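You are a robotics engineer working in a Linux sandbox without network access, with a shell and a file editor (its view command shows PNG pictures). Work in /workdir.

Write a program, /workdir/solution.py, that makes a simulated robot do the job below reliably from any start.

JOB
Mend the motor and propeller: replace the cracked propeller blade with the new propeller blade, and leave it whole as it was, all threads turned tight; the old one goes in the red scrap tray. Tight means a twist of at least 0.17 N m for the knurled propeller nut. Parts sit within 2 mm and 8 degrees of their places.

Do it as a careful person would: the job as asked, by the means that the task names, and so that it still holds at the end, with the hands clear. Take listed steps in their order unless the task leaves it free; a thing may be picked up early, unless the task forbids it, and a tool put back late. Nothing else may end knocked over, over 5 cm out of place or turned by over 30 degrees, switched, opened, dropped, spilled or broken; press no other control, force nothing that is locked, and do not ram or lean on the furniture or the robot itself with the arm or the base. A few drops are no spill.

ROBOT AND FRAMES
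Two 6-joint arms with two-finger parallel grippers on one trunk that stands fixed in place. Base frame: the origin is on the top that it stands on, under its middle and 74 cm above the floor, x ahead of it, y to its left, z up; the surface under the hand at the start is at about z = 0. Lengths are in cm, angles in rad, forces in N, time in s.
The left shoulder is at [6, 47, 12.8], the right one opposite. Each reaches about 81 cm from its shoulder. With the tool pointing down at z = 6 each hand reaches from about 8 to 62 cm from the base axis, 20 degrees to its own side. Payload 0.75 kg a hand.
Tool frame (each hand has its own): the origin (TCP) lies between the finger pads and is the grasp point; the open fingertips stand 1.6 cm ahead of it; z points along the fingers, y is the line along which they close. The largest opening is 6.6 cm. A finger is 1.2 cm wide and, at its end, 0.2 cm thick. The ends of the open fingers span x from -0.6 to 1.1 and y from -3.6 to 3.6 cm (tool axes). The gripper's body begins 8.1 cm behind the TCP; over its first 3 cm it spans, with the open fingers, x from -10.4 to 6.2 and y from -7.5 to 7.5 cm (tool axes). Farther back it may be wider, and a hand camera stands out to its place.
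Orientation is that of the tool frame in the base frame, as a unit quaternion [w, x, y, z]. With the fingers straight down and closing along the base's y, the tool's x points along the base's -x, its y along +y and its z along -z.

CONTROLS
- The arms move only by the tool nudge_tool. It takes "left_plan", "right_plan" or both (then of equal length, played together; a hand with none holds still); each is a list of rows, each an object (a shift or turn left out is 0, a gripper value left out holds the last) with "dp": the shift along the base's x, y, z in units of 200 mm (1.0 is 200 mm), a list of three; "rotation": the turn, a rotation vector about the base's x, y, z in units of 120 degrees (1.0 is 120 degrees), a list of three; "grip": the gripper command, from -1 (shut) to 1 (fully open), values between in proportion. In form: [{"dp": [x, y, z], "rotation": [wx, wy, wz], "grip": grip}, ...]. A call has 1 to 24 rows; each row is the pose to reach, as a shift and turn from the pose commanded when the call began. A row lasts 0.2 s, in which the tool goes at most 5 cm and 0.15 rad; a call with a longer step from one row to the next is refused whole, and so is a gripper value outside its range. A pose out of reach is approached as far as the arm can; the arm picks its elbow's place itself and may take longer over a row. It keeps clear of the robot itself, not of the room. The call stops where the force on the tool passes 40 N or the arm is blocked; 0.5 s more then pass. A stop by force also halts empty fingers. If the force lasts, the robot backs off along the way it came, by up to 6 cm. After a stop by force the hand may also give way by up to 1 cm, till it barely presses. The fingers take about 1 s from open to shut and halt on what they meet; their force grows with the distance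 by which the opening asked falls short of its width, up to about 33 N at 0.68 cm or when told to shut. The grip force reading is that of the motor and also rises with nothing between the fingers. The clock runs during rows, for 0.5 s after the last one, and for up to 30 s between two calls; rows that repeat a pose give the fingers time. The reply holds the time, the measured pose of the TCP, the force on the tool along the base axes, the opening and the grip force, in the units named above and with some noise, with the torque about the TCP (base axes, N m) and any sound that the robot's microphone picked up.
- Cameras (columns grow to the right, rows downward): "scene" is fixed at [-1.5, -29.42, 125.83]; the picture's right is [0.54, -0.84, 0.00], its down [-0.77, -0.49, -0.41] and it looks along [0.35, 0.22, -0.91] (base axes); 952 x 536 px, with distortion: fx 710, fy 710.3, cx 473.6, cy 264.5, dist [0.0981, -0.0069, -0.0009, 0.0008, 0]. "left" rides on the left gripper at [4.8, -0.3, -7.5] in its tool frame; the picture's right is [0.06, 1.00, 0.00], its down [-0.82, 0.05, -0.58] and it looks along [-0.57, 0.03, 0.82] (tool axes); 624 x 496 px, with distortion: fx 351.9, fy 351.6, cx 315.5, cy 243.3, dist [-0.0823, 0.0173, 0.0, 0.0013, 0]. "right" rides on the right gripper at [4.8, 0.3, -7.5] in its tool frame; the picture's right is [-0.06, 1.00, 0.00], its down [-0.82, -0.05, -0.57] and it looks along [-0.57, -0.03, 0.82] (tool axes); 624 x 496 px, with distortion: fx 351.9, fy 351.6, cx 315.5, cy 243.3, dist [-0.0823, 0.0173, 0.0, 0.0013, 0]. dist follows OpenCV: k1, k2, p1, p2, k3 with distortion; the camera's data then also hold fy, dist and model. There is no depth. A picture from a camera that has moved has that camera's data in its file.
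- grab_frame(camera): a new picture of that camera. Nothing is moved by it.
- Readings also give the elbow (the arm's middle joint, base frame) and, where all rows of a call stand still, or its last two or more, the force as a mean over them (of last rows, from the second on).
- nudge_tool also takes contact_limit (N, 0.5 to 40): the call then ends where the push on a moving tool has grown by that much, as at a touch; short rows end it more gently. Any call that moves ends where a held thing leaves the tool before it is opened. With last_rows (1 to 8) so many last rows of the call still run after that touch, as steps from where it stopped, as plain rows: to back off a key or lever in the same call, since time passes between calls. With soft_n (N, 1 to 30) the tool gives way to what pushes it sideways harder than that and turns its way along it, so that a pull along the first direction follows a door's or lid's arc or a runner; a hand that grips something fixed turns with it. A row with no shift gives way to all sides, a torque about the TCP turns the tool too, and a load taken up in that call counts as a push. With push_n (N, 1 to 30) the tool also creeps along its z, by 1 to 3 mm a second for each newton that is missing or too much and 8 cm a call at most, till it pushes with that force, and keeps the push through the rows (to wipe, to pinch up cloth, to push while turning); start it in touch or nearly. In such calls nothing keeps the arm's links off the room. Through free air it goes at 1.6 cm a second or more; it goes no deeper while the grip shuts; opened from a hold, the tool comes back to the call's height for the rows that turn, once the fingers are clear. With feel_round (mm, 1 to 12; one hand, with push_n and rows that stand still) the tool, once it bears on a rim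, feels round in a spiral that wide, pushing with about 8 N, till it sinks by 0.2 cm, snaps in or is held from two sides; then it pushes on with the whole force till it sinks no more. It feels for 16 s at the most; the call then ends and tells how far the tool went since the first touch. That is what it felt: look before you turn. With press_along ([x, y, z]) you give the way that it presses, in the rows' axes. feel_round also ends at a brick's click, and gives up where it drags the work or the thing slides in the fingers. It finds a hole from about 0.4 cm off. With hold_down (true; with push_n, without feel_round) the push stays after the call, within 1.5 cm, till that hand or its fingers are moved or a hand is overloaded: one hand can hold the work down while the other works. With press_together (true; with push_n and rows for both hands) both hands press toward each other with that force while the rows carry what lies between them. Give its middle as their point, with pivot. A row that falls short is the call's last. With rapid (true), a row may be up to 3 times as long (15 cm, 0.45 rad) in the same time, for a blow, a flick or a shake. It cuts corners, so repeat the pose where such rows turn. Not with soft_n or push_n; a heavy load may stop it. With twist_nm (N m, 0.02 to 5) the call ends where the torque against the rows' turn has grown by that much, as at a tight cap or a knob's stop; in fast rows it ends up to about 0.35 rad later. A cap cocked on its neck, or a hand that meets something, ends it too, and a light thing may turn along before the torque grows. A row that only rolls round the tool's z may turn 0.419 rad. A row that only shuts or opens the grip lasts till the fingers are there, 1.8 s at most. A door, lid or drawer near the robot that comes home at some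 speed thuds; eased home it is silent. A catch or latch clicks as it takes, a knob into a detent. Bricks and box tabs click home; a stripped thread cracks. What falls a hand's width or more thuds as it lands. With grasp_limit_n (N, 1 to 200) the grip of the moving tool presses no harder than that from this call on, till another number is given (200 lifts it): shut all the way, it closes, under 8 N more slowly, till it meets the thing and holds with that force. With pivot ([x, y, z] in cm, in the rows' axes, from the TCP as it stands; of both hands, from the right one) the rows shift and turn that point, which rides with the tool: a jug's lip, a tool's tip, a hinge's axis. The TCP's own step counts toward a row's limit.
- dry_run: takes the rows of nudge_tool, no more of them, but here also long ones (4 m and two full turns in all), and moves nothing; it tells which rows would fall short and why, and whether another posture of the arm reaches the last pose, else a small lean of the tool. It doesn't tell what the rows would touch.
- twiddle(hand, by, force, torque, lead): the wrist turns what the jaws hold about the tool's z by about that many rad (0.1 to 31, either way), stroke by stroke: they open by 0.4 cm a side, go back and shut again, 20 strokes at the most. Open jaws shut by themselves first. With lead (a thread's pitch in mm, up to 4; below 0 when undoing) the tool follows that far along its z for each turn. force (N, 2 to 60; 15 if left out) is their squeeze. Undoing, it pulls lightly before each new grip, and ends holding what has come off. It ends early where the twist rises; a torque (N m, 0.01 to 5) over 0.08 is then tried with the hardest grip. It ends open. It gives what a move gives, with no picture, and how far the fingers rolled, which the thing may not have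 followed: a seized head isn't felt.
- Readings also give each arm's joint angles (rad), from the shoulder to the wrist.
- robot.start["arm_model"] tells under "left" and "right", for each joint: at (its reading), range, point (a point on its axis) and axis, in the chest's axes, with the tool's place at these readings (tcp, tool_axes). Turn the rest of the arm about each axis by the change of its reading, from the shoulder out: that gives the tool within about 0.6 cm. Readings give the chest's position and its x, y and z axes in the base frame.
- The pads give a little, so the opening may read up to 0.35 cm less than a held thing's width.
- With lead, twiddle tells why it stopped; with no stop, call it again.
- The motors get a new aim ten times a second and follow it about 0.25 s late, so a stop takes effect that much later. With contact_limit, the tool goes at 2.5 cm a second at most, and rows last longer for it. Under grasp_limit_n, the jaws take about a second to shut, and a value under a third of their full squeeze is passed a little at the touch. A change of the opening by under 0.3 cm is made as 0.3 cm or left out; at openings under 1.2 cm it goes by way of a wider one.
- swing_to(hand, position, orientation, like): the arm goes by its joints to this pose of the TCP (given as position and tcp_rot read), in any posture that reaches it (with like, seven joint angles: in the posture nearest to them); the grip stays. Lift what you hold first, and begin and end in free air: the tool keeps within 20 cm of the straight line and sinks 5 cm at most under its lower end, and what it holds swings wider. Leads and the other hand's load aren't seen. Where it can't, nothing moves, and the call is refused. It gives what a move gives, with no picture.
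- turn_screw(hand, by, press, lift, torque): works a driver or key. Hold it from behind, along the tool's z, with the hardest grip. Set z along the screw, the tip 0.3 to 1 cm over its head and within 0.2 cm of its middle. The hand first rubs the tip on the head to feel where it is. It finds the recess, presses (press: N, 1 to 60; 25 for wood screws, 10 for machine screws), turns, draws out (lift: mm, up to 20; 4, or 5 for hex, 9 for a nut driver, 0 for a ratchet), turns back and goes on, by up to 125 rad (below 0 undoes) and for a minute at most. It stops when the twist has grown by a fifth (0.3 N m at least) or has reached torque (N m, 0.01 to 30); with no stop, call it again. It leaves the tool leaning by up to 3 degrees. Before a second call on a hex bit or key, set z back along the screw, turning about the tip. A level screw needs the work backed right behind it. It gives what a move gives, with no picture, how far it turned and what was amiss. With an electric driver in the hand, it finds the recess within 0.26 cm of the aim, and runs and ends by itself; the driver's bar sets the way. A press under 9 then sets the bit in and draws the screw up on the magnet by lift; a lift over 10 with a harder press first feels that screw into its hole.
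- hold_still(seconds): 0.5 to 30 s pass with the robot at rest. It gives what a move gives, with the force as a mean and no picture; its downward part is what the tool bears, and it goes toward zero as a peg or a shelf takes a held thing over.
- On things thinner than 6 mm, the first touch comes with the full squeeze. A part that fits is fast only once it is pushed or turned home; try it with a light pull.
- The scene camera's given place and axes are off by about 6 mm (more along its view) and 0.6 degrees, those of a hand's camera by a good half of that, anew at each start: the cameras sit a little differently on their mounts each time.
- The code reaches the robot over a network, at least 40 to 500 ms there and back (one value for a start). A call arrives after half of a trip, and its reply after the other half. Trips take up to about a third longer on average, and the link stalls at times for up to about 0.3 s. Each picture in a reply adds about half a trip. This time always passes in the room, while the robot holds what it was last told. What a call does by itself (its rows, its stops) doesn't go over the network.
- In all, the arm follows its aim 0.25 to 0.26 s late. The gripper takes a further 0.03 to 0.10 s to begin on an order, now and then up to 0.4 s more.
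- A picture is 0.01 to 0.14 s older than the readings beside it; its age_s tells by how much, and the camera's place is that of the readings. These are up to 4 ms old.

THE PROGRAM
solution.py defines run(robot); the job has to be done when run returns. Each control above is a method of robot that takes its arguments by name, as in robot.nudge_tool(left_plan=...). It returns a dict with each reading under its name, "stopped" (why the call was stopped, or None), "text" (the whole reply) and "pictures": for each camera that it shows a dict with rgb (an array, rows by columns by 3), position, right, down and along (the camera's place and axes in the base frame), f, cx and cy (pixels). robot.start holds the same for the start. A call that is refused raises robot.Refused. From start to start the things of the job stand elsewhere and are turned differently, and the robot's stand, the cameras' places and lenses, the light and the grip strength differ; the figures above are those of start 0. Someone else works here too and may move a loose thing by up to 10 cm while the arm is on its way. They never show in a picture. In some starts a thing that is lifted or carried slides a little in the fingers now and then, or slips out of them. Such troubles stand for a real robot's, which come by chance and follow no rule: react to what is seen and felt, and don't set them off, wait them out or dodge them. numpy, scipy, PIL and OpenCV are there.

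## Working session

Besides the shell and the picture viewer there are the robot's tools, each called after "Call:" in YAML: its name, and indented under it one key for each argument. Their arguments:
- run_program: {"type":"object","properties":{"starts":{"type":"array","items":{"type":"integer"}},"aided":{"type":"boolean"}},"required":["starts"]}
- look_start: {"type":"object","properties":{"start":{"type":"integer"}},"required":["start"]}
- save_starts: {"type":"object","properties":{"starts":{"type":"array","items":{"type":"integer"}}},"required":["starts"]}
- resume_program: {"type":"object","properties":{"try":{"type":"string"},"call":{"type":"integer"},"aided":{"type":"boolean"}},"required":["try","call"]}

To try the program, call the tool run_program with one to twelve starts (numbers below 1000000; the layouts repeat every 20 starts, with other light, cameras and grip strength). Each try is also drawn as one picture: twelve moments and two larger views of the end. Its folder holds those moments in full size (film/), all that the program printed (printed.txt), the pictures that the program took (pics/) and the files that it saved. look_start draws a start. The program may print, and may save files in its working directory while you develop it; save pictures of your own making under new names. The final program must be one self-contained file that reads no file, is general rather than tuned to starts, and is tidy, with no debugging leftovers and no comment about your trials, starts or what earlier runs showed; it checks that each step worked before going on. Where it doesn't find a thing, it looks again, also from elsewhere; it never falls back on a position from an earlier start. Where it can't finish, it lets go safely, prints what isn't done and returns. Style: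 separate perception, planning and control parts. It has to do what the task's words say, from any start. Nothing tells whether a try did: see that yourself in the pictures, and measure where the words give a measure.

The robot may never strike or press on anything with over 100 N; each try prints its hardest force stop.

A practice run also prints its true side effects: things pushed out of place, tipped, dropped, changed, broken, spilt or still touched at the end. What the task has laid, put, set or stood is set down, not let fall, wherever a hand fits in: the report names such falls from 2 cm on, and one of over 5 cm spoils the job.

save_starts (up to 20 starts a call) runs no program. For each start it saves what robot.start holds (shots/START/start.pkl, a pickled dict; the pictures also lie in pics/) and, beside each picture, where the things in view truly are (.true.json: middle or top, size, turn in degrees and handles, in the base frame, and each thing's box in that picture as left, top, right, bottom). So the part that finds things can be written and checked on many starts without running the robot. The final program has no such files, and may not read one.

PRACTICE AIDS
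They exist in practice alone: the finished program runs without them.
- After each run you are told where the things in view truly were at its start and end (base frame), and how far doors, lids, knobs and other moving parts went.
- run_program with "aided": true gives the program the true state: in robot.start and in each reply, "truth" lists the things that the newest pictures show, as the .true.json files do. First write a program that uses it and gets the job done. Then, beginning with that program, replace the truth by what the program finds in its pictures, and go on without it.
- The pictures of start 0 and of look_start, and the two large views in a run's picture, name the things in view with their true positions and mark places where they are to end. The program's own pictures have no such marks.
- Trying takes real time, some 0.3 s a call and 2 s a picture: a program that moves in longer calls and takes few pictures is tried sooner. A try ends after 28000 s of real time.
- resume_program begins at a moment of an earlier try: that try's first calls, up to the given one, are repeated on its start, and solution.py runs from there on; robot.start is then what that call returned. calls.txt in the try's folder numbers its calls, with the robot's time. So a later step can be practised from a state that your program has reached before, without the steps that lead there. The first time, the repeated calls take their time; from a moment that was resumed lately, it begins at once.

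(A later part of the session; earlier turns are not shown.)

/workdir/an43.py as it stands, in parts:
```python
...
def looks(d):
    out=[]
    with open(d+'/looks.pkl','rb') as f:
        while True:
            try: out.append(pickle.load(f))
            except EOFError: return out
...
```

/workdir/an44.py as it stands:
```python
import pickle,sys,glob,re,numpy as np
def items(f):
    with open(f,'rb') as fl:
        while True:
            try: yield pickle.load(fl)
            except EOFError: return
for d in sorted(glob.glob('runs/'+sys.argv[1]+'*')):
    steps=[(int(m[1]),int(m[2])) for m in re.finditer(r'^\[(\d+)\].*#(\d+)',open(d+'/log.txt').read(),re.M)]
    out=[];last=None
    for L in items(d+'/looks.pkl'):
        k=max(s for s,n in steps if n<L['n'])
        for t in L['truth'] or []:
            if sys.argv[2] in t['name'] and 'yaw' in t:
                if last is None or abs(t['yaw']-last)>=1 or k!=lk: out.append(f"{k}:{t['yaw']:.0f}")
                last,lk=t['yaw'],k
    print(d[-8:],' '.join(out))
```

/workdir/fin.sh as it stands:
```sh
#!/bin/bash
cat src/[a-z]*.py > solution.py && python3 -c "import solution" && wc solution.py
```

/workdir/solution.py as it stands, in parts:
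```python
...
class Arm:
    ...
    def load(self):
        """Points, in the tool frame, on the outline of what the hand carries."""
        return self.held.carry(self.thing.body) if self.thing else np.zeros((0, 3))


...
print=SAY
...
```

```bash
cd /workdir && for r in 063 073; do python3 an44.py $r stator; done; ls runs | cut -d_ -f1 | uniq | tail -12 | paste -s
```

```text
start120 4:-63 5:-63 6:-63 7:-63 8:-63 9:-63 17:-63 18:-63 18:-64 20:-64 20:-65 21:-65
start121 4:-87 5:-87 6:-87 7:-87 8:-87 9:-87 17:-88 18:-88 20:-89 21:-89
start122 4:-32 5:-32 6:-32 7:-32 8:-32 9:-32 17:-32 18:-32 18:-33 20:-33 20:-34 21:-34
start123 4:-89 5:-89 6:-89 7:-89 8:-89 9:-89 17:-88 18:-88 18:-89 20:-89 20:-91 21:-91
start124 4:-62 5:-62 6:-63 6:-62 7:-62 8:-62 9:-62 17:-62 18:-62 18:-63 20:-63 20:-87 20:-89 20:-90 21:-90 21:-89
start125 4:-90 5:-90 6:-90 7:-90 8:-90 9:-90 17:-90 18:-90 18:-91 20:-91 20:-119 21:-119
start126 4:-70 5:-70 5:-69 6:-69 7:-69 8:-69 9:-69 17:-69 18:-69 18:-70 20:-71 20:-74 21:-74
start127 4:-90 5:-90 6:-90 6:-89 7:-89 8:-89 9:-89 17:-89 18:-89 18:-90 20:-90 20:-91 21:-91
start128 4:-85 5:-85 6:-85 7:-85 8:-85 9:-85 17:-85 18:-85 18:-84 20:-85 21:-85
start129 4:-83 5:-83 6:-83 6:-81 7:-81 8:-81 9:-81 17:-80 18:-80 20:-83 21:-83
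start130 4:-68 5:-67 6:-67 7:-67 8:-67 9:-67 17:-68 18:-68 18:-69 20:-69 20:-73 21:-73
start131 4:-89 5:-89 6:-89 6:-88 7:-88 8:-88 9:-88 17:-88 18:-88 18:-89 18:-88 20:-88 20:-90 21:-90
start152 4:-90 5:-90 6:-90 7:-90 8:-90 9:-90
start153 4:-90 5:-89 6:-89 7:-89 8:-89 9:-89 17:-89 18:-89 18:-90 20:-90 21:-90 21:-89
start154 4:-90 5:-90 6:-90 7:-90 8:-90 9:-90 17:-87 18:-87 18:-86 20:-86 20:-106 21:-106
start155 4:-89 5:-89 6:-89 7:-89 8:-89 9:-89 17:-88 18:-88 18:-87 20:-87 20:-90 21:-90
start156 4:-90 5:-90 6:-90 7:-90 8:-90 9:-90 17:-89 18:-89 18:-88 20:-88 20:-116 20:-115 21:-115
start157 4:-90 5:-89 6:-90 6:-89 7:-89 8:-89 9:-89 17:-88 18:-88 18:-90 20:-90 21:-90
start158 4:-90 5:-89 6:-89 7:-89 8:-89 9:-89 17:-88 18:-88 18:-86 20:-86 20:-165 20:-163 21:-163
start159 4:-89 5:-89 6:-89 6:-88 7:-88 8:-88 9:-88 17:-88 18:-88 18:-87 20:-87 20:-88 21:-88
start160 4:-90 5:-90 6:-90 6:-89 7:-89 8:-89 9:-89 17:-89 18:-89 20:-89 20:173 20:172 20:175 20:174 21:174 21:175 21:154 21:179 21:166 21:165 21:164 21:163 21:164
start161 4:-90 5:-90 6:-90 7:-90 8:-90 9:-90 17:-90 18:-90 20:-90 21:-90
start162 4:-90 5:-90 6:-90 7:-90 8:-90 9:-90 17:-91 18:-91 18:-92 18:-91 20:-92 20:-93 21:-93
start163 4:-90 5:-90 6:-90 6:-89 7:-89 8:-89 9:-89 17:-87 18:-87 18:-86 20:-86 20:-170 20:-172 21:-172 21:-173 21:-171 21:-156 21:-147 21:-156
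063	064	065	066	067	068	069	070	071	072	073	074
```

```bash
cd /workdir && ./fin.sh && cp -r src tmp/src_075 && python3 - <<'E'
import ast,re
s=open('solution.py').read(); t=ast.parse(s)
names=set()
for n in ast.walk(t):
    if isinstance(n,(ast.FunctionDef,ast.ClassDef)): names.add(n.name)
    if isinstance(n,ast.Name) and isinstance(n.ctx,ast.Store): names.add(n.id)
    if isinstance(n,ast.Attribute) and isinstance(n.ctx,ast.Store): names.add(n.attr)
    if isinstance(n,ast.arg): names.add(n.arg)
for n in sorted(names):
    if len(re.findall(r'\b'+n+r'\b',s))<2: print('once:',n)
print(max(map(len,s.split('\n'))), [w for w in ('open(','pickle','truth','start0') if w in s])
E
```

```text
 1956 10781 94285 solution.py
once: __matmul__
132 []
```

Call:
run_program:
  starts: [176,177,178,179,180,181,182,183,184,185,186,187]

```text
start 176: the program ran to its end; ended at 1203 s after 747 calls; force stops 0; side effects: none; picture: runs/075_start176/film.png
truly, at the start (base frame, cm): black cross mount middle [33.0, -1.5, 4.8], turned -90.0 degrees; red motor bell middle [33.0, -1.5, 8.8], turned -90.0 degrees; silver drive collar middle [33.0, -1.5, 8.2], turned -90.0 degrees; grey propeller hub middle [33.0, -1.5, 9.2], turned -180.0 degrees; propeller blade middle [41.5, 16.4, 1.5], turned -90.0 degrees; propeller blade middle [36.1, -6.8, 9.3], turned -60.0 degrees; propeller blade middle [36.1, 3.8, 9.3], turned 60.0 degrees; blue hub plate middle [33.0, -1.5, 10.1], turned -90.0 degrees; white spinner back plate middle [33.0, -1.5, 10.9], turned -90.0 degrees; orange spinner middle [33.0, -1.5, 13.3], turned -90.0 degrees; cracked propeller blade middle [26.9, -1.5, 9.3], turned -180.0 degrees; red scrap tray top [45.5, -20.5, 1.6], turned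 90.0 degrees; motor stand middle [33.0, -1.5, 3.0], turned -90.0 degrees; motor building board middle [37.0, -1.5, 0.6], turned -90.0 degrees; red scrap tray middle [45.5, -20.5, 2.3], turned -90.0 degrees; motor leaflet middle [65.8, 3.9, 13.3], turned -91.0 degrees
truly, at the end (base frame, cm): black cross mount middle [32.9, -1.2, 4.8], turned -90.0 degrees; copper wound stator middle [32.9, -1.2, 5.6], turned -92.0 degrees; red motor bell middle [32.9, -1.1, 8.8], turned -92.0 degrees; silver drive collar middle [32.8, -1.2, 8.2], turned -93.0 degrees; grey propeller hub middle [32.8, -1.2, 9.2], turned -179.0 degrees; propeller blade middle [26.7, -1.2, 9.3], turned 179.0 degrees; propeller blade middle [35.9, -6.5, 9.3], turned -60.0 degrees; propeller blade middle [35.6, 4.3, 9.3], turned 63.0 degrees; blue hub plate middle [32.8, -1.1, 10.1], turned -93.0 degrees; white spinner back plate middle [32.8, -1.1, 10.9], turned -63.0 degrees; knurled propeller nut middle [32.9, -1.1, 12.5], turned 110.0 degrees; orange spinner middle [32.9, -1.1, 13.3], turned -91.0 degrees; cracked propeller blade middle [45.0, -20.8, 1.9], turned 99.0 degrees; red scrap tray top [45.8, -20.3, 1.6], turned 90.0 degrees; red scrap tray middle [45.8, -20.3, 2.3], turned -90.0 degrees; motor stand middle [32.9, -1.3, 3.0], turned -90.0 degrees
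The propeller is mended.

start 177: the program ran to its end; ended at 1058 s after 717 calls; force stops 0; side effects: none; picture: runs/075_start177/film.png
truly, at the start (base frame, cm): black cross mount middle [33.0, -1.5, 4.8], turned -90.0 degrees; red motor bell middle [33.0, -1.5, 8.8], turned -90.0 degrees; silver drive collar middle [33.0, -1.5, 8.2], turned -90.0 degrees; grey propeller hub middle [33.0, -1.5, 9.2], turned 180.0 degrees; propeller blade middle [41.5, 16.4, 1.5], turned -90.0 degrees; propeller blade middle [36.1, -6.8, 9.3], turned -60.0 degrees; propeller blade middle [36.1, 3.8, 9.3], turned 60.0 degrees; blue hub plate middle [33.0, -1.5, 10.1], turned -90.0 degrees; white spinner back plate middle [33.0, -1.5, 10.9], turned -90.0 degrees; orange spinner middle [33.0, -1.5, 13.3], turned -90.0 degrees; cracked propeller blade middle [26.9, -1.5, 9.3], turned -180.0 degrees; red scrap tray top [45.5, -20.5, 1.6], turned 90.0 degrees; motor stand middle [33.0, -1.5, 3.0], turned -90.0 degrees; motor building board middle [37.0, -1.5, 0.6], turned -90.0 degrees; red scrap tray middle [45.5, -20.5, 2.3], turned -90.0 degrees; blue club t-shirt middle [30.0, -48.2, 5.3], its own corners (two of the hem, then the upper outer ends) [[42.1, -46.1, 5.5], [41.7, -52.6, 5.0], [33.0, -55.3, 5.1], [33.5, -41.0, 5.3]], the middle of its top edge [42.6, -48.2, 4.9], 27% lying open
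truly, at the end (base frame, cm): black cross mount middle [32.8, -1.3, 4.8], turned -90.0 degrees; copper wound stator middle [32.8, -1.3, 5.6], turned -89.0 degrees; red motor bell middle [32.8, -1.2, 8.8], turned -90.0 degrees; silver drive collar middle [32.8, -1.2, 8.2], turned -89.0 degrees; grey propeller hub middle [32.8, -1.2, 9.2], turned -179.0 degrees; propeller blade middle [26.7, -1.2, 9.3], turned 179.0 degrees; propeller blade middle [35.9, -6.5, 9.3], turned -60.0 degrees; propeller blade middle [35.6, 4.3, 9.3], turned 64.0 degrees; blue hub plate middle [32.8, -1.2, 10.1], turned -91.0 degrees; white spinner back plate middle [32.8, -1.2, 10.9], turned -91.0 degrees; knurled propeller nut middle [32.8, -1.2, 12.5], turned 113.0 degrees; orange spinner middle [32.8, -1.2, 13.3], turned -90.0 degrees; cracked propeller blade middle [44.4, -21.2, 1.9], turned 97.0 degrees; red scrap tray top [45.1, -20.5, 1.6], turned 88.0 degrees; red scrap tray middle [45.1, -20.5, 2.3], turned -92.0 degrees; blue club t-shirt middle [30.0, -48.2, 5.3], its own corners (two of the hem, then the upper outer ends) [[42.1, -46.1, 5.5], [41.7, -52.6, 5.0], [33.0, -55.3, 5.1], [33.5, -41.0, 5.3]], the middle of its top edge [42.6, -48.2, 4.9], 27% lying open
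The propeller is mended.

start 178: the program ran to its end; ended at 945 s after 750 calls; force stops 0; side effects: none; picture: runs/075_start178/film.png
truly, at the start (base frame, cm): black cross mount middle [33.0, -6.5, 4.8], turned -90.0 degrees; red motor bell middle [33.0, -6.5, 8.8], turned -90.0 degrees; silver drive collar middle [33.0, -6.5, 8.2], turned -90.0 degrees; grey propeller hub middle [33.0, -6.5, 9.2], turned 180.0 degrees; propeller blade middle [41.5, 11.4, 1.5], turned -90.0 degrees; propeller blade middle [36.1, -11.8, 9.3], turned -60.0 degrees; propeller blade middle [36.1, -1.2, 9.3], turned 60.0 degrees; blue hub plate middle [33.0, -6.5, 10.1], turned -90.0 degrees; white spinner back plate middle [33.0, -6.5, 10.9], turned -90.0 degrees; orange spinner middle [33.0, -6.5, 13.3], turned -90.0 degrees; cracked propeller blade middle [26.9, -6.5, 9.3], turned -180.0 degrees; red scrap tray top [45.5, -25.5, 1.6], turned 90.0 degrees; motor stand middle [33.0, -6.5, 3.0], turned -90.0 degrees; motor building board middle [37.0, -6.5, 0.6], turned -90.0 degrees; red scrap tray middle [45.5, -25.5, 2.3], turned -90.0 degrees; motor leaflet middle [66.6, -8.4, 13.3], turned -91.0 degrees
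truly, at the end (base frame, cm): black cross mount middle [32.8, -6.3, 4.8], turned -90.0 degrees; copper wound stator middle [32.8, -6.2, 5.6], turned -90.0 degrees; red motor bell middle [32.8, -6.2, 8.8], turned -90.0 degrees; silver drive collar middle [32.8, -6.2, 8.2], turned -88.0 degrees; grey propeller hub middle [32.8, -6.2, 9.2], turned -178.0 degrees; propeller blade middle [26.6, -6.3, 9.3], turned -179.0 degrees; propeller blade middle [36.1, -11.3, 9.3], turned -57.0 degrees; propeller blade middle [35.4, -0.7, 9.3], turned 65.0 degrees; blue hub plate middle [32.8, -6.1, 10.1], turned -91.0 degrees; white spinner back plate middle [32.8, -6.1, 10.9], turned -91.0 degrees; knurled propeller nut middle [32.8, -6.2, 12.5], turned 110.0 degrees; orange spinner middle [32.8, -6.2, 13.3], turned -87.0 degrees; cracked propeller blade middle [44.8, -25.2, 1.9], turned 98.0 degrees; red scrap tray top [45.4, -25.4, 1.6], turned 90.0 degrees; red scrap tray middle [45.4, -25.4, 2.3], turned -90.0 degrees; motor stand middle [32.8, -6.3, 3.0], turned -90.0 degrees
The propeller is mended.

start 179: the program ran to its end; ended at 951 s after 729 calls; force stops 0; side effects: none; picture: runs/075_start179/film.png
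truly, at the start (base frame, cm): black cross mount middle [33.0, -1.5, 4.8], turned -90.0 degrees; red motor bell middle [33.0, -1.5, 8.8], turned -90.0 degrees; silver drive collar middle [33.0, -1.5, 8.2], turned -90.0 degrees; grey propeller hub middle [33.0, -1.5, 9.2], turned -180.0 degrees; propeller blade middle [41.5, 16.4, 1.5], turned -90.0 degrees; propeller blade middle [36.1, -6.8, 9.3], turned -60.0 degrees; propeller blade middle [36.1, 3.8, 9.3], turned 60.0 degrees; blue hub plate middle [33.0, -1.5, 10.1], turned -90.0 degrees; white spinner back plate middle [33.0, -1.5, 10.9], turned -90.0 degrees; orange spinner middle [33.0, -1.5, 13.3], turned -90.0 degrees; cracked propeller blade middle [26.9, -1.5, 9.3], turned -180.0 degrees; red scrap tray top [45.5, -20.5, 1.6], turned 90.0 degrees; motor stand middle [33.0, -1.5, 3.0], turned -90.0 degrees; motor building board middle [37.0, -1.5, 0.6], turned -90.0 degrees; red scrap tray middle [45.5, -20.5, 2.3], turned -90.0 degrees; motor leaflet middle [66.0, -7.0, 13.3], turned -92.0 degrees
truly, at the end (base frame, cm): black cross mount middle [32.8, -1.3, 4.8], turned -90.0 degrees; copper wound stator middle [32.8, -1.3, 5.6], turned -89.0 degrees; red motor bell middle [32.8, -1.2, 8.8], turned -90.0 degrees; silver drive collar middle [32.7, -1.2, 8.2], turned -92.0 degrees; grey propeller hub middle [32.7, -1.2, 9.2], turned -178.0 degrees; propeller blade middle [26.6, -1.3, 9.3], turned 180.0 degrees; propeller blade middle [35.9, -6.5, 9.3], turned -59.0 degrees; propeller blade middle [35.4, 4.3, 9.3], turned 65.0 degrees; blue hub plate middle [32.8, -1.2, 10.1], turned -84.0 degrees; white spinner back plate middle [32.8, -1.2, 10.9], turned -67.0 degrees; knurled propeller nut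 middle [32.8, -1.2, 12.5], turned 106.0 degrees; orange spinner middle [32.8, -1.2, 13.3], turned -90.0 degrees; cracked propeller blade middle [44.7, -20.7, 1.9], turned 100.0 degrees; red scrap tray top [45.6, -20.3, 1.6], turned 90.0 degrees; red scrap tray middle [45.6, -20.3, 2.3], turned -90.0 degrees; blue club t-shirt middle [30.1, -48.2, 5.3], its own corners (two of the hem, then the upper outer ends) [[42.1, -46.1, 5.5], [41.7, -52.6, 5.0], [33.0, -55.2, 5.1], [33.5, -41.0, 5.3]], the middle of its top edge [42.6, -48.2, 4.9], 27% lying open
The propeller is mended.

start 180: the program ran to its end; ended at 1155 s after 729 calls; force stops 0; side effects: none; picture: runs/075_start180/film.png
truly, at the start (base frame, cm): black cross mount middle [33.0, -1.5, 4.8], turned -90.0 degrees; red motor bell middle [33.0, -1.5, 8.8], turned -90.0 degrees; silver drive collar middle [33.0, -1.5, 8.2], turned -90.0 degrees; grey propeller hub middle [33.0, -1.5, 9.2], turned 180.0 degrees; propeller blade middle [41.5, 16.4, 1.5], turned -90.0 degrees; propeller blade middle [36.1, -6.8, 9.3], turned -60.0 degrees; propeller blade middle [36.1, 3.8, 9.3], turned 60.0 degrees; blue hub plate middle [33.0, -1.5, 10.1], turned -90.0 degrees; white spinner back plate middle [33.0, -1.5, 10.9], turned -90.0 degrees; orange spinner middle [33.0, -1.5, 13.3], turned -90.0 degrees; cracked propeller blade middle [26.9, -1.5, 9.3], turned -180.0 degrees; red scrap tray top [45.5, -20.5, 1.6], turned 90.0 degrees; motor stand middle [33.0, -1.5, 3.0], turned -90.0 degrees; red scrap tray middle [45.5, -20.5, 2.3], turned -90.0 degrees; motor building board middle [37.0, -1.5, 0.6], turned -90.0 degrees; motor leaflet middle [66.6, 1.0, 13.3], turned -89.0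 degrees
truly, at the end (base frame, cm): black cross mount middle [32.8, -1.3, 4.8], turned -90.0 degrees; copper wound stator middle [32.8, -1.3, 5.6], turned -87.0 degrees; red motor bell middle [32.8, -1.3, 8.8], turned -88.0 degrees; silver drive collar middle [32.7, -1.4, 8.2], turned -87.0 degrees; grey propeller hub middle [32.7, -1.4, 9.2], turned -179.0 degrees; propeller blade middle [26.6, -1.2, 9.3], turned 178.0 degrees; propeller blade middle [35.7, -6.7, 9.3], turned -62.0 degrees; propeller blade middle [35.6, 4.1, 9.3], turned 63.0 degrees; blue hub plate middle [32.7, -1.3, 10.1], turned -87.0 degrees; white spinner back plate middle [32.7, -1.3, 10.9], turned -87.0 degrees; knurled propeller nut middle [32.8, -1.3, 12.5], turned 100.0 degrees; orange spinner middle [32.8, -1.3, 13.3], turned -90.0 degrees; cracked propeller blade middle [44.7, -20.9, 1.9], turned 99.0 degrees; red scrap tray top [45.4, -20.4, 1.6], turned 90.0 degrees; red scrap tray middle [45.4, -20.4, 2.3], turned -90.0 degrees; motor stand middle [32.9, -1.3, 3.0], turned -90.0 degrees
The propeller is mended.

start 181: the program ran to its end; ended at 1014 s after 777 calls; force stops 0; side effects: none; picture: runs/075_start181/film.png
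truly, at the start (base frame, cm): black cross mount middle [33.0, -6.5, 4.8], turned -90.0 degrees; red motor bell middle [33.0, -6.5, 8.8], turned -90.0 degrees; silver drive collar middle [33.0, -6.5, 8.2], turned -90.0 degrees; grey propeller hub middle [33.0, -6.5, 9.2], turned -180.0 degrees; propeller blade middle [41.5, 11.4, 1.5], turned -90.0 degrees; propeller blade middle [36.1, -11.8, 9.3], turned -60.0 degrees; propeller blade middle [36.1, -1.2, 9.3], turned 60.0 degrees; blue hub plate middle [33.0, -6.5, 10.1], turned -90.0 degrees; white spinner back plate middle [33.0, -6.5, 10.9], turned -90.0 degrees; orange spinner middle [33.0, -6.5, 13.3], turned -90.0 degrees; cracked propeller blade middle [26.9, -6.5, 9.3], turned 180.0 degrees; red scrap tray top [35.6, -18.9, 1.6], turned -173.0 degrees; red scrap tray middle [35.6, -18.9, 2.3], turned 7.0 degrees; motor stand middle [33.0, -6.5, 3.0], turned -90.0 degrees; motor building board middle [37.0, -6.5, 0.6], turned -90.0 degrees; motor leaflet middle [67.8, -8.3, 13.3], turned -90.0 degrees
truly, at the end (base frame, cm): black cross mount middle [32.8, -6.2, 4.8], turned -90.0 degrees; copper wound stator middle [32.8, -6.2, 5.6], turned -89.0 degrees; red motor bell middle [32.9, -6.1, 8.8], turned -89.0 degrees; silver drive collar middle [32.9, -6.2, 8.2], turned -90.0 degrees; grey propeller hub middle [32.9, -6.2, 9.2], turned -179.0 degrees; propeller blade middle [26.7, -6.2, 9.3], turned 180.0 degrees; propeller blade middle [36.0, -11.4, 9.3], turned -59.0 degrees; propeller blade middle [35.7, -0.7, 9.3], turned 63.0 degrees; blue hub plate middle [32.9, -6.1, 10.1], turned -101.0 degrees; white spinner back plate middle [32.9, -6.1, 10.9], turned -103.0 degrees; knurled propeller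 nut middle [32.9, -6.1, 12.5], turned 110.0 degrees; orange spinner middle [32.9, -6.1, 13.3], turned -102.0 degrees; cracked propeller blade middle [34.5, -19.5, 1.9], turned 4.0 degrees; red scrap tray top [35.5, -19.0, 1.6], turned -173.0 degrees; red scrap tray middle [35.5, -19.0, 2.3], turned 7.0 degrees; motor stand middle [32.9, -6.3, 3.0], turned -90.0 degrees
Trying again: a part has slipped out of the fingers.
The propeller is mended.

start 182: the program ran to its end; ended at 1129 s after 731 calls; force stops 0; side effects: none; picture: runs/075_start182/film.png
truly, at the start (base frame, cm): black cross mount middle [33.0, -1.5, 4.8], turned -90.0 degrees; red motor bell middle [33.0, -1.5, 8.8], turned -90.0 degrees; silver drive collar middle [33.0, -1.5, 8.2], turned -90.0 degrees; grey propeller hub middle [33.0, -1.5, 9.2], turned 180.0 degrees; propeller blade middle [41.5, 16.4, 1.5], turned -90.0 degrees; propeller blade middle [36.1, -6.8, 9.3], turned -60.0 degrees; propeller blade middle [36.1, 3.8, 9.3], turned 60.0 degrees; blue hub plate middle [33.0, -1.5, 10.1], turned -90.0 degrees; white spinner back plate middle [33.0, -1.5, 10.9], turned -90.0 degrees; orange spinner middle [33.0, -1.5, 13.3], turned -90.0 degrees; cracked propeller blade middle [26.9, -1.5, 9.3], turned -180.0 degrees; red scrap tray top [45.5, -20.5, 1.6], turned 90.0 degrees; motor stand middle [33.0, -1.5, 3.0], turned -90.0 degrees; red scrap tray middle [45.5, -20.5, 2.3], turned -90.0 degrees; motor building board middle [37.0, -1.5, 0.6], turned -90.0 degrees; blue club t-shirt middle [30.0, -48.2, 5.3], its own corners (two of the hem, then the upper outer ends) [[42.1, -46.1, 5.5], [41.7, -52.6, 5.0], [33.0, -55.3, 5.1], [33.5, -41.0, 5.3]],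 the middle of its top edge [42.6, -48.2, 4.9], 27% lying open
truly, at the end (base frame, cm): black cross mount middle [32.8, -1.2, 4.8], turned -90.0 degrees; copper wound stator middle [32.8, -1.2, 5.6], turned -90.0 degrees; red motor bell middle [32.8, -1.1, 8.8], turned -90.0 degrees; silver drive collar middle [32.8, -1.1, 8.2], turned -90.0 degrees; grey propeller hub middle [32.7, -1.1, 9.2], turned -179.0 degrees; propeller blade middle [26.6, -1.1, 9.3], turned 179.0 degrees; propeller blade middle [35.7, -6.4, 9.3], turned -61.0 degrees; propeller blade middle [35.5, 4.4, 9.3], turned 63.0 degrees; blue hub plate middle [32.7, -1.1, 10.1], turned -88.0 degrees; white spinner back plate middle [32.7, -1.1, 10.9], turned -88.0 degrees; knurled propeller nut middle [32.8, -1.1, 12.5], turned 102.0 degrees; orange spinner middle [32.8, -1.1, 13.3], turned -93.0 degrees; cracked propeller blade middle [44.8, -20.8, 1.9], turned 100.0 degrees; red scrap tray top [45.8, -20.3, 1.6], turned 90.0 degrees; red scrap tray middle [45.8, -20.3, 2.3], turned -90.0 degrees; blue club t-shirt middle [30.0, -48.2, 5.3], its own corners (two of the hem, then the upper outer ends) [[42.1, -46.1, 5.5], [41.7, -52.6, 5.0], [33.0, -55.3, 5.1], [33.5, -41.0, 5.3]], the middle of its top edge [42.6, -48.2, 4.9], 27% lying open
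The propeller is mended.

start 183: the program ran to its end; ended at 1179 s after 759 calls; force stops 0; side effects: none; picture: runs/075_start183/film.png
truly, at the start (base frame, cm): black cross mount middle [33.0, -6.5, 4.8], turned -90.0 degrees; red motor bell middle [33.0, -6.5, 8.8], turned -90.0 degrees; silver drive collar middle [33.0, -6.5, 8.2], turned -90.0 degrees; grey propeller hub middle [33.0, -6.5, 9.2], turned 180.0 degrees; propeller blade middle [41.5, 11.4, 1.5], turned -90.0 degrees; propeller blade middle [36.1, -11.8, 9.3], turned -60.0 degrees; propeller blade middle [36.1, -1.2, 9.3], turned 60.0 degrees; blue hub plate middle [33.0, -6.5, 10.1], turned -90.0 degrees; white spinner back plate middle [33.0, -6.5, 10.9], turned -90.0 degrees; orange spinner middle [33.0, -6.5, 13.3], turned -90.0 degrees; cracked propeller blade middle [26.9, -6.5, 9.3], turned -180.0 degrees; red scrap tray top [45.5, -25.5, 1.6], turned 90.0 degrees; motor stand middle [33.0, -6.5, 3.0], turned -90.0 degrees; motor building board middle [37.0, -6.5, 0.6], turned -90.0 degrees; red scrap tray middle [45.5, -25.5, 2.3], turned -90.0 degrees; motor leaflet middle [67.0, -8.1, 13.3], turned -90.0 degrees
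truly, at the end (base frame, cm): black cross mount middle [32.9, -6.3, 4.8], turned -90.0 degrees; copper wound stator middle [32.9, -6.3, 5.6], turned -89.0 degrees; red motor bell middle [32.9, -6.2, 8.8], turned -86.0 degrees; silver drive collar middle [32.9, -6.2, 8.2], turned -89.0 degrees; grey propeller hub middle [32.9, -6.2, 9.2], turned -178.0 degrees; propeller blade middle [26.7, -6.3, 9.3], turned -180.0 degrees; propeller blade middle [36.2, -11.4, 9.3], turned -56.0 degrees; propeller blade middle [35.6, -0.7, 9.3], turned 64.0 degrees; blue hub plate middle [32.9, -6.2, 10.1], turned -83.0 degrees; white spinner back plate middle [32.9, -6.2, 10.9], turned -83.0 degrees; knurled propeller nut middle [32.9, -6.2, 12.5], turned 111.0 degrees; orange spinner middle [32.9, -6.2, 13.3], turned -98.0 degrees; cracked propeller blade middle [45.1, -26.0, 1.9], turned 97.0 degrees; red scrap tray top [45.9, -25.4, 1.6], turned 90.0 degrees; red scrap tray middle [45.9, -25.4, 2.3], turned -90.0 degrees; blue club t-shirt middle [30.0, -53.2, 5.3], its own corners (two of the hem, then the upper outer ends) [[42.1, -51.1, 5.5], [41.7, -57.6, 5.0], [33.0, -60.3, 5.1], [33.5, -46.0, 5.3]], the middle of its top edge [42.6, -53.2, 4.9], 27% lying open
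The propeller is mended.

start 184: the program ran to its end; ended at 1140 s after 732 calls; force stops 0; side effects: none; picture: runs/075_start184/film.png
truly, at the start (base frame, cm): black cross mount middle [33.0, -1.5, 4.8], turned -90.0 degrees; red motor bell middle [33.0, -1.5, 8.8], turned -90.0 degrees; silver drive collar middle [33.0, -1.5, 8.2], turned -90.0 degrees; grey propeller hub middle [33.0, -1.5, 9.2], turned 180.0 degrees; propeller blade middle [41.5, 16.4, 1.5], turned -90.0 degrees; propeller blade middle [36.1, -6.8, 9.3], turned -60.0 degrees; propeller blade middle [36.1, 3.8, 9.3], turned 60.0 degrees; blue hub plate middle [33.0, -1.5, 10.1], turned -90.0 degrees; white spinner back plate middle [33.0, -1.5, 10.9], turned -90.0 degrees; orange spinner middle [33.0, -1.5, 13.3], turned -90.0 degrees; cracked propeller blade middle [26.9, -1.5, 9.3], turned 180.0 degrees; red scrap tray top [35.5, -15.7, 1.6], turned 18.0 degrees; red scrap tray middle [35.5, -15.7, 2.3], turned -162.0 degrees; motor stand middle [33.0, -1.5, 3.0], turned -90.0 degrees; motor building board middle [37.0, -1.5, 0.6], turned -90.0 degrees; blue club t-shirt middle [30.0, -48.2, 5.3], its own corners (two of the hem, then the upper outer ends) [[42.1, -46.1, 5.5], [41.7, -52.6, 5.0], [33.0, -55.3, 5.1], [33.5, -41.0, 5.3]], the middle of its top edge [42.6, -48.2, 4.9], 27% lying open
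truly, at the end (base frame, cm): black cross mount middle [32.7, -1.3, 4.8], turned -90.0 degrees; copper wound stator middle [32.7, -1.3, 5.6], turned -89.0 degrees; red motor bell middle [32.7, -1.3, 8.8], turned -88.0 degrees; silver drive collar middle [32.7, -1.4, 8.2], turned -89.0 degrees; grey propeller hub middle [32.7, -1.4, 9.2], turned -178.0 degrees; propeller blade middle [26.5, -1.6, 9.3], turned -178.0 degrees; propeller blade middle [35.8, -6.6, 9.3], turned -59.0 degrees; propeller blade middle [35.4, 4.1, 9.3], turned 64.0 degrees; blue hub plate middle [32.7, -1.3, 10.1], turned -90.0 degrees; white spinner back plate middle [32.7, -1.3, 10.9], turned -90.0 degrees; knurled propeller nut middle [32.7, -1.3, 12.5], turned 109.0 degrees; orange spinner middle [32.7, -1.3, 13.3], turned -72.0 degrees; cracked propeller blade middle [34.6, -16.5, 1.9], turned 15.0 degrees; red scrap tray top [35.3, -15.6, 1.6], turned 18.0 degrees; red scrap tray middle [35.3, -15.6, 2.3], turned -162.0 degrees; blue club t-shirt middle [30.0, -48.2, 5.3], its own corners (two of the hem, then the upper outer ends) [[42.1, -46.1, 5.5], [41.7, -52.6, 5.0], [33.0, -55.3, 5.1], [33.5, -41.0, 5.3]], the middle of its top edge [42.6, -48.2, 4.9], 27% lying open
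The propeller is mended.

start 185: the program ran to its end; ended at 1108 s after 760 calls; force stops 0; side effects: none; picture: runs/075_start185/film.png
truly, at the start (base frame, cm): black cross mount middle [33.0, -1.5, 4.8], turned -90.0 degrees; red motor bell middle [33.0, -1.5, 8.8], turned -90.0 degrees; silver drive collar middle [33.0, -1.5, 8.2], turned -90.0 degrees; grey propeller hub middle [33.0, -1.5, 9.2], turned -180.0 degrees; propeller blade middle [41.5, 16.4, 1.5], turned -90.0 degrees; propeller blade middle [36.1, -6.8, 9.3], turned -60.0 degrees; propeller blade middle [36.1, 3.8, 9.3], turned 60.0 degrees; blue hub plate middle [33.0, -1.5, 10.1], turned -90.0 degrees; white spinner back plate middle [33.0, -1.5, 10.9], turned -90.0 degrees; orange spinner middle [33.0, -1.5, 13.3], turned -90.0 degrees; cracked propeller blade middle [26.9, -1.5, 9.3], turned 180.0 degrees; red scrap tray top [45.8, -6.3, 1.6], turned -91.0 degrees; motor stand middle [33.0, -1.5, 3.0], turned -90.0 degrees; motor building board middle [37.0, -1.5, 0.6], turned -90.0 degrees; red scrap tray middle [45.8, -6.3, 2.3], turned 89.0 degrees; motor leaflet middle [66.2, -0.1, 13.3], turned -90.0 degrees
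truly, at the end (base frame, cm): black cross mount middle [32.9, -1.3, 4.8], turned -90.0 degrees; copper wound stator middle [32.9, -1.2, 5.6], turned -91.0 degrees; red motor bell middle [32.9, -1.2, 8.8], turned -89.0 degrees; silver drive collar middle [32.9, -1.1, 8.2], turned -90.0 degrees; grey propeller hub middle [32.9, -1.2, 9.2], turned -178.0 degrees; propeller blade middle [26.7, -1.2, 9.3], turned 180.0 degrees; propeller blade middle [36.1, -6.4, 9.3], turned -58.0 degrees; propeller blade middle [35.6, 4.3, 9.3], turned 64.0 degrees; blue hub plate middle [32.8, -1.1, 10.1], turned -83.0 degrees; white spinner back plate middle [32.9, -1.2, 10.9], turned -84.0 degrees; knurled propeller nut middle [32.9, -1.2, 12.5], turned 104.0 degrees; orange spinner middle [32.9, -1.2, 13.3], turned -89.0 degrees; cracked propeller blade middle [45.0, -6.7, 1.9], turned 96.0 degrees; red scrap tray top [45.6, -6.2, 1.6], turned -91.0 degrees; motor stand middle [32.9, -1.3, 3.0], turned -90.0 degrees; blue club t-shirt middle [30.1, -48.2, 5.3], its own corners (two of the hem, then the upper outer ends) [[42.1, -46.1, 5.5], [41.7, -52.6, 5.0], [33.0, -55.2, 5.1], [33.5, -41.0, 5.3]], the middle of its top edge [42.6, -48.2, 4.9], 27% lying open
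The propeller is mended.

start 186: the program ran to its end; ended at 1016 s after 796 calls; force stops 0; side effects: none; picture: runs/075_start186/film.png
truly, at the start (base frame, cm): black cross mount middle [33.0, -1.5, 4.8], turned -90.0 degrees; red motor bell middle [33.0, -1.5, 8.8], turned -90.0 degrees; silver drive collar middle [33.0, -1.5, 8.2], turned -90.0 degrees; grey propeller hub middle [33.0, -1.5, 9.2], turned -180.0 degrees; propeller blade middle [41.5, 16.4, 1.5], turned -90.0 degrees; propeller blade middle [36.1, -6.8, 9.3], turned -60.0 degrees; propeller blade middle [36.1, 3.8, 9.3], turned 60.0 degrees; blue hub plate middle [33.0, -1.5, 10.1], turned -90.0 degrees; white spinner back plate middle [33.0, -1.5, 10.9], turned -90.0 degrees; orange spinner middle [33.0, -1.5, 13.3], turned -90.0 degrees; cracked propeller blade middle [26.9, -1.5, 9.3], turned -180.0 degrees; red scrap tray top [45.5, -20.5, 1.6], turned 90.0 degrees; motor stand middle [33.0, -1.5, 3.0], turned -90.0 degrees; motor building board middle [37.0, -1.5, 0.6], turned -90.0 degrees; red scrap tray middle [45.5, -20.5, 2.3], turned -90.0 degrees; motor leaflet middle [67.3, -6.6, 13.3], turned -90.0 degrees
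truly, at the end (base frame, cm): black cross mount middle [32.9, -1.3, 4.8], turned -90.0 degrees; copper wound stator middle [32.9, -1.3, 5.6], turned -86.0 degrees; red motor bell middle [32.9, -1.3, 8.8], turned -93.0 degrees; silver drive collar middle [32.9, -1.2, 8.2], turned -86.0 degrees; grey propeller hub middle [32.8, -1.2, 9.2], turned -179.0 degrees; propeller blade middle [26.7, -1.1, 9.3], turned 178.0 degrees; propeller blade middle [35.8, -6.6, 9.3], turned -62.0 degrees; propeller blade middle [35.9, 4.0, 9.3], turned 59.0 degrees; blue hub plate middle [32.9, -1.2, 10.1], turned -96.0 degrees; white spinner back plate middle [32.9, -1.2, 10.9], turned -96.0 degrees; knurled propeller nut middle [32.9, -1.2, 12.5], turned 108.0 degrees; orange spinner middle [32.9, -1.2, 13.3], turned -90.0 degrees; cracked propeller blade middle [44.7, -20.9, 1.9], turned 96.0 degrees; red scrap tray top [45.1, -20.5, 1.6], turned 88.0 degrees; red scrap tray middle [45.1, -20.5, 2.3], turned -92.0 degrees; blue club t-shirt middle [30.1, -48.2, 5.3], its own corners (two of the hem, then the upper outer ends) [[42.1, -46.1, 5.5], [41.7, -52.6, 5.0], [33.0, -55.2, 5.1], [33.5, -41.0, 5.3]], the middle of its top edge [42.6, -48.2, 4.9], 27% lying open
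Trying again: a part has slipped out of the fingers.
The propeller is mended.

start 187: the program ran to its end; ended at 1163 s after 761 calls; force stops 0; side effects: none; picture: runs/075_start187/film.png
truly, at the start (base frame, cm): black cross mount middle [33.0, -1.5, 4.8], turned -90.0 degrees; red motor bell middle [33.0, -1.5, 8.8], turned -90.0 degrees; silver drive collar middle [33.0, -1.5, 8.2], turned -90.0 degrees; grey propeller hub middle [33.0, -1.5, 9.2], turned -180.0 degrees; propeller blade middle [41.5, 16.4, 1.5], turned -90.0 degrees; propeller blade middle [36.1, -6.8, 9.3], turned -60.0 degrees; propeller blade middle [36.1, 3.8, 9.3], turned 60.0 degrees; blue hub plate middle [33.0, -1.5, 10.1], turned -90.0 degrees; white spinner back plate middle [33.0, -1.5, 10.9], turned -90.0 degrees; orange spinner middle [33.0, -1.5, 13.3], turned -90.0 degrees; cracked propeller blade middle [26.9, -1.5, 9.3], turned 180.0 degrees; red scrap tray top [36.8, -14.8, 1.6], turned -176.0 degrees; red scrap tray middle [36.8, -14.8, 2.3], turned 4.0 degrees; motor stand middle [33.0, -1.5, 3.0], turned -90.0 degrees; motor building board middle [37.0, -1.5, 0.6], turned -90.0 degrees; motor leaflet middle [66.2, -1.7, 13.3], turned -90.0 degrees
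truly, at the end (base frame, cm): black cross mount middle [32.8, -1.2, 4.8], turned -90.0 degrees; copper wound stator middle [32.8, -1.2, 5.6], turned -94.0 degrees; red motor bell middle [32.8, -1.1, 8.8], turned -90.0 degrees; silver drive collar middle [32.8, -1.2, 8.2], turned -90.0 degrees; grey propeller hub middle [32.8, -1.2, 9.2], turned -179.0 degrees; propeller blade middle [26.7, -1.2, 9.3], turned -179.0 degrees; propeller blade middle [35.9, -6.4, 9.3], turned -59.0 degrees; propeller blade middle [35.6, 4.3, 9.3], turned 63.0 degrees; blue hub plate middle [32.8, -1.2, 10.1], turned -93.0 degrees; white spinner back plate middle [32.8, -1.2, 10.9], turned -92.0 degrees; knurled propeller nut middle [32.8, -1.1, 12.5], turned 108.0 degrees; orange spinner middle [32.8, -1.1, 13.3], turned -90.0 degrees; cracked propeller blade middle [35.7, -14.9, 1.9], turned 0.0 degrees; red scrap tray top [36.7, -14.3, 1.6], turned -176.0 degrees; red scrap tray middle [36.7, -14.3, 2.3], turned 4.0 degrees; blue club t-shirt middle [30.1, -48.2, 5.3], its own corners (two of the hem, then the upper outer ends) [[42.1, -46.1, 5.5], [41.7, -52.6, 5.0], [33.0, -55.2, 5.1], [33.5, -41.0, 5.3]], the middle of its top edge [42.6, -48.2, 4.9], 27% lying open
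The propeller is mended.
```

View /workdir/runs/075_start181/film.png

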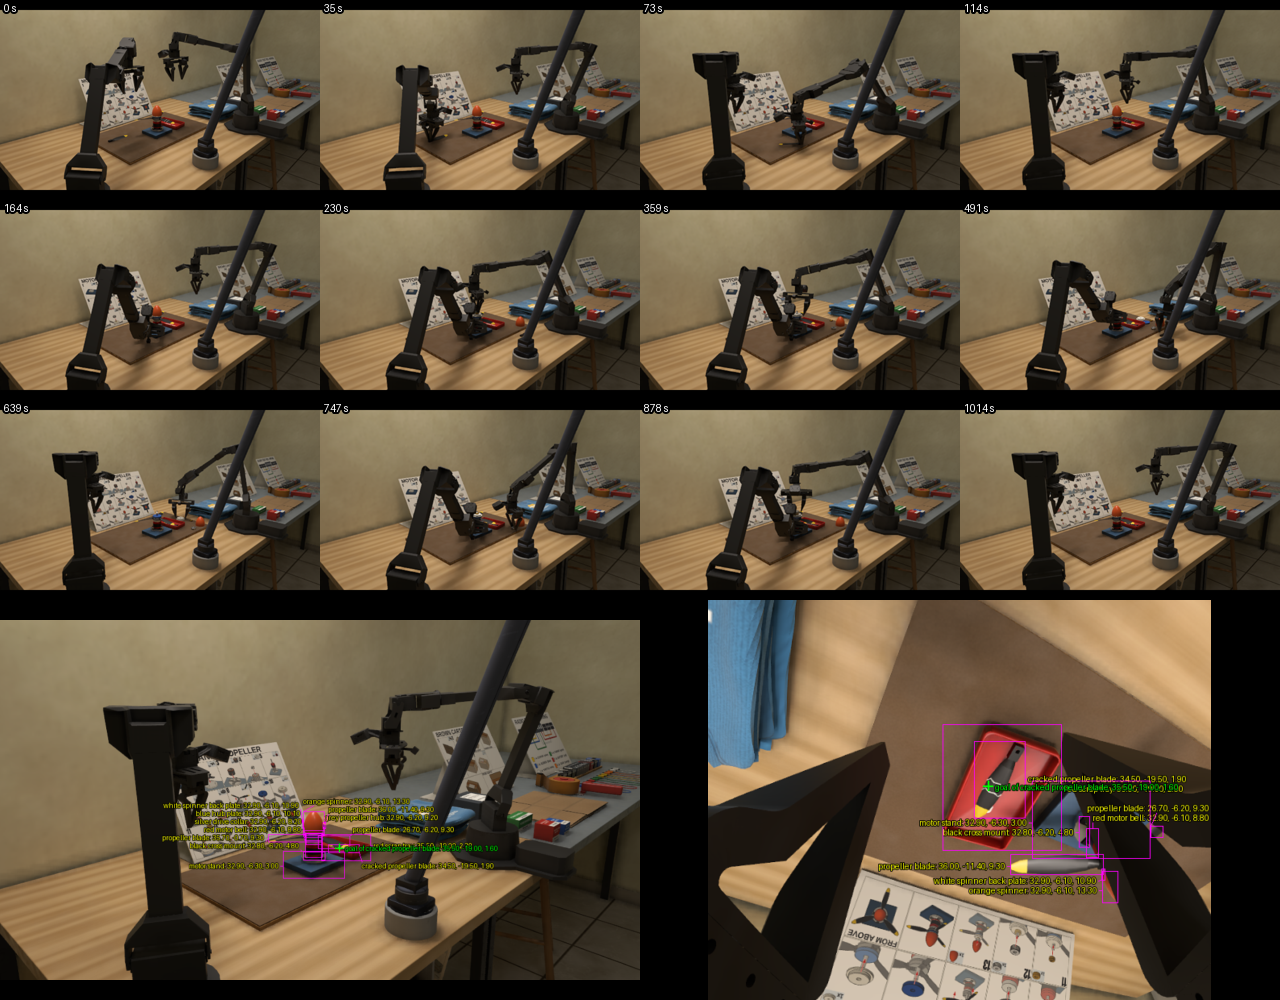

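```bash
cd /workdir && cp solution.py tmp/solution_075.py && cat > an52.py <<'E'
import pickle,sys,glob,re,numpy as np
def items(f):
    with open(f,'rb') as fl:
        while True:
            try: yield pickle.load(fl)
            except EOFError: return
w=lambda a,p=360:(a+p/2)%p-p/2
for d in sorted(glob.glob('runs/'+sys.argv[1]+'*')):
    steps=[(int(m[1]),int(m[2])) for m in re.finditer(r'^\[(\d+)\].*#(\d+)',open(d+'/log.txt').read(),re.M)]
    out=[];last=None;hub0=-180
    for L in items(d+'/looks.pkl'):
        k=max(s for s,n in steps if n<L['n'])
        T=L['truth'] or []
        hub=[t for t in T if t['name']=='grey propeller hub']
        if not hub: continue
        h=hub[0]['yaw']; r={}
        for t in T:
            if 'blade' in t['name'] and abs(t['centre'][2]-9.3)<0.5:
                r[round(w(t['yaw']-h)/120)%3]=w(t['yaw']-h,120)
        s='/'.join(f"{r[i]:.0f}" if i in r else '.' for i in range(3))
        if s!=last: out.append(f"[{k}]{s}")
        last=s
    print(d[-3:],' '.join(out))
E
python3 an52.py 074
```

```text
164 [0]0/0/0 [2]0/./0 [3]0/0/0 [3]3/1/1 [4]3/0/1 [5]2/0/2 [11]3/1/1 [11]./1/1 [11]./-44/1 [11]./1/1 [12]0/1/1 [14]-1/2/-2 [14]-2/2/-2 [16]-1/2/-2 [18]-1/0/3 [18]-2/-1/2 [20]-2/-1/3 [20]-3/-2/2 [21]-3/-1/2
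165 [0]0/0/0 [3]3/0/1 [5]2/0/2 [6]3/1/3 [8]2/0/2 [11]2/1/0 [11]1/1/1 [11]./2/1 [11]./1/0 [11]./33/0 [11]./1/1 [11]./1/0 [12]./2/1 [12]0/1/2 [14]-1/2/1 [14]-1/3/2 [15]-1/3/1 [16]-1/2/0 [17]-1/3/1 [18]-2/0/3 [18]-2/-1/2 [20]-3/-2/2 [21]-2/-2/2
166 [0]0/0/0 [3]3/0/1 [5]2/-1/2 [6]2/0/2
167 [0]0/0/0 [3]2/0/0 [4]2/0/2 [6]3/1/3 [7]2/0/2 [11]1/2/-1 [11]2/2/-1 [11]./2/-1 [11]./2/-2 [11]54/2/-2 [11]./2/-2 [12]0/1/1 [14]2/-2/-2 [14]1/-2/-2 [15]1/-2/-3 [17]-1/-1/-1 [18]0/0/3 [18]0/-1/2 [20]-2/-1/2 [21]-2/-2/2
168 [0]0/0/0 [3]3/0/1 [4]3/1/2 [5]3/1/3 [6]2/0/2 [11]2/1/2 [11]1/1/1 [11]./2/3 [11]./1/2 [11]./36/2 [11]./1/2 [12]1/1/1 [14]1/2/-2 [16]2/3/-2 [17]2/2/-2 [18]2/-2/3 [18]2/-2/2 [18]1/-3/2 [20]1/-2/2 [20]-2/-2/2 [21]-2/-2/3
169 [0]0/0/0 [3]2/0/0 [5]2/0/2 [6]2/-1/2 [11]1/-1/1 [11]3/-2/1 [11]./0/0 [11]./1/0 [11]./34/0 [11]./2/0 [12]./3/2 [12]./3/3 [12]-2/2/0 [14]1/2/-1 [14]2/3/-1 [15]2/2/-2 [17]2/3/-2 [18]2/-3/-1 [18]2/-2/0 [18]3/-2/0 [20]-3/-3/-1 [21]-1/-2/1
170 [0]0/0/0 [3]3/0/1 [5]3/0/3 [6]2/0/2 [9]3/0/3 [11]3/0/2 [11]2/1/2 [11]./0/1 [12]./1/1 [12]./0/0 [12]-3/0/1 [14]-2/1/-1 [15]-2/1/-2 [17]-1/3/3 [18]-2/-1/3 [18]-1/-1/3 [18]-2/-1/3 [20]-2/-1/2 [20]-2/-1/3 [21]-1/-3/2
171 [0]0/0/0 [3]3/0/1 [5]3/1/3 [6]3/0/3 [6]2/0/2 [8]./0/3 [9]./-1/2 [10]2/-2/3 [11]1/0/-1 [11]2/0/-1 [11]./0/-1 [12]-2/-1/-1 [14]-2/2/-2 [17]2/0/-3 [18]2/-2/-2 [18]2/-3/-3 [20]2/-2/-2 [20]-3/-3/-3 [21]-2/-2/-2
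172 [0]0/0/0 [3]3/0/1 [5]3/0/3 [9]3/1/3 [9]3/0/3 [11]2/0/2 [11]2/-1/3 [11]./-1/3 [11]./51/3 [11]./-1/3 [12]./-2/3 [12]1/-2/3 [14]0/1/-1 [14]1/1/-1 [15]1/1/-2 [16]1/2/-2 [17]1/2/0 [18]1/-1/3 [18]1/-1/2 [20]-2/-1/3 [21]-2/-2/2
173 [0]0/0/0 [3]2/0/0 [5]2/0/2 [9]1/0/2 [10]1/-1/2 [11]2/1/2 [11]3/1/2 [11]./1/1 [11]./1/2 [11]./13/2 [11]./1/1 [12]./0/1 [12]-1/0/0 [14]0/2/-1 [14]0/2/-2 [17]1/1/-2 [18]1/1/3 [18]1/0/2 [18]0/0/2 [20]0/-1/2 [20]-3/-1/2 [21]-2/0/3
174 [0]0/0/0 [3]2/0/0 [4]3/0/1 [6]2/0/0 [8]2/0/1 [9]2/-1/1 [11]2/0/0 [11]3/0/1 [11]./0/1 [11]./-1/1 [12]-1/-1/2 [14]-1/1/-2 [14]-2/2/-2 [17]-2/1/2 [18]-3/-1/2 [20]-2/-1/3 [21]-1/-3/2
175 [0]0/0/0 [3]3/0/1 [5]3/0/3 [6]2/0/2 [11]3/1/1 [11]3/1/2 [11]3/2/2 [11]./2/1 [11]49/2/1 [11]./2/2 [12]1/2/2 [14]1/1/-2 [14]2/2/-2 [16]1/2/-3 [17]-2/2/3 [18]-2/-3/2 [18]-1/-2/3 [20]-2/-2/2 [20]-3/-3/2 [21]-2/-2/2
```

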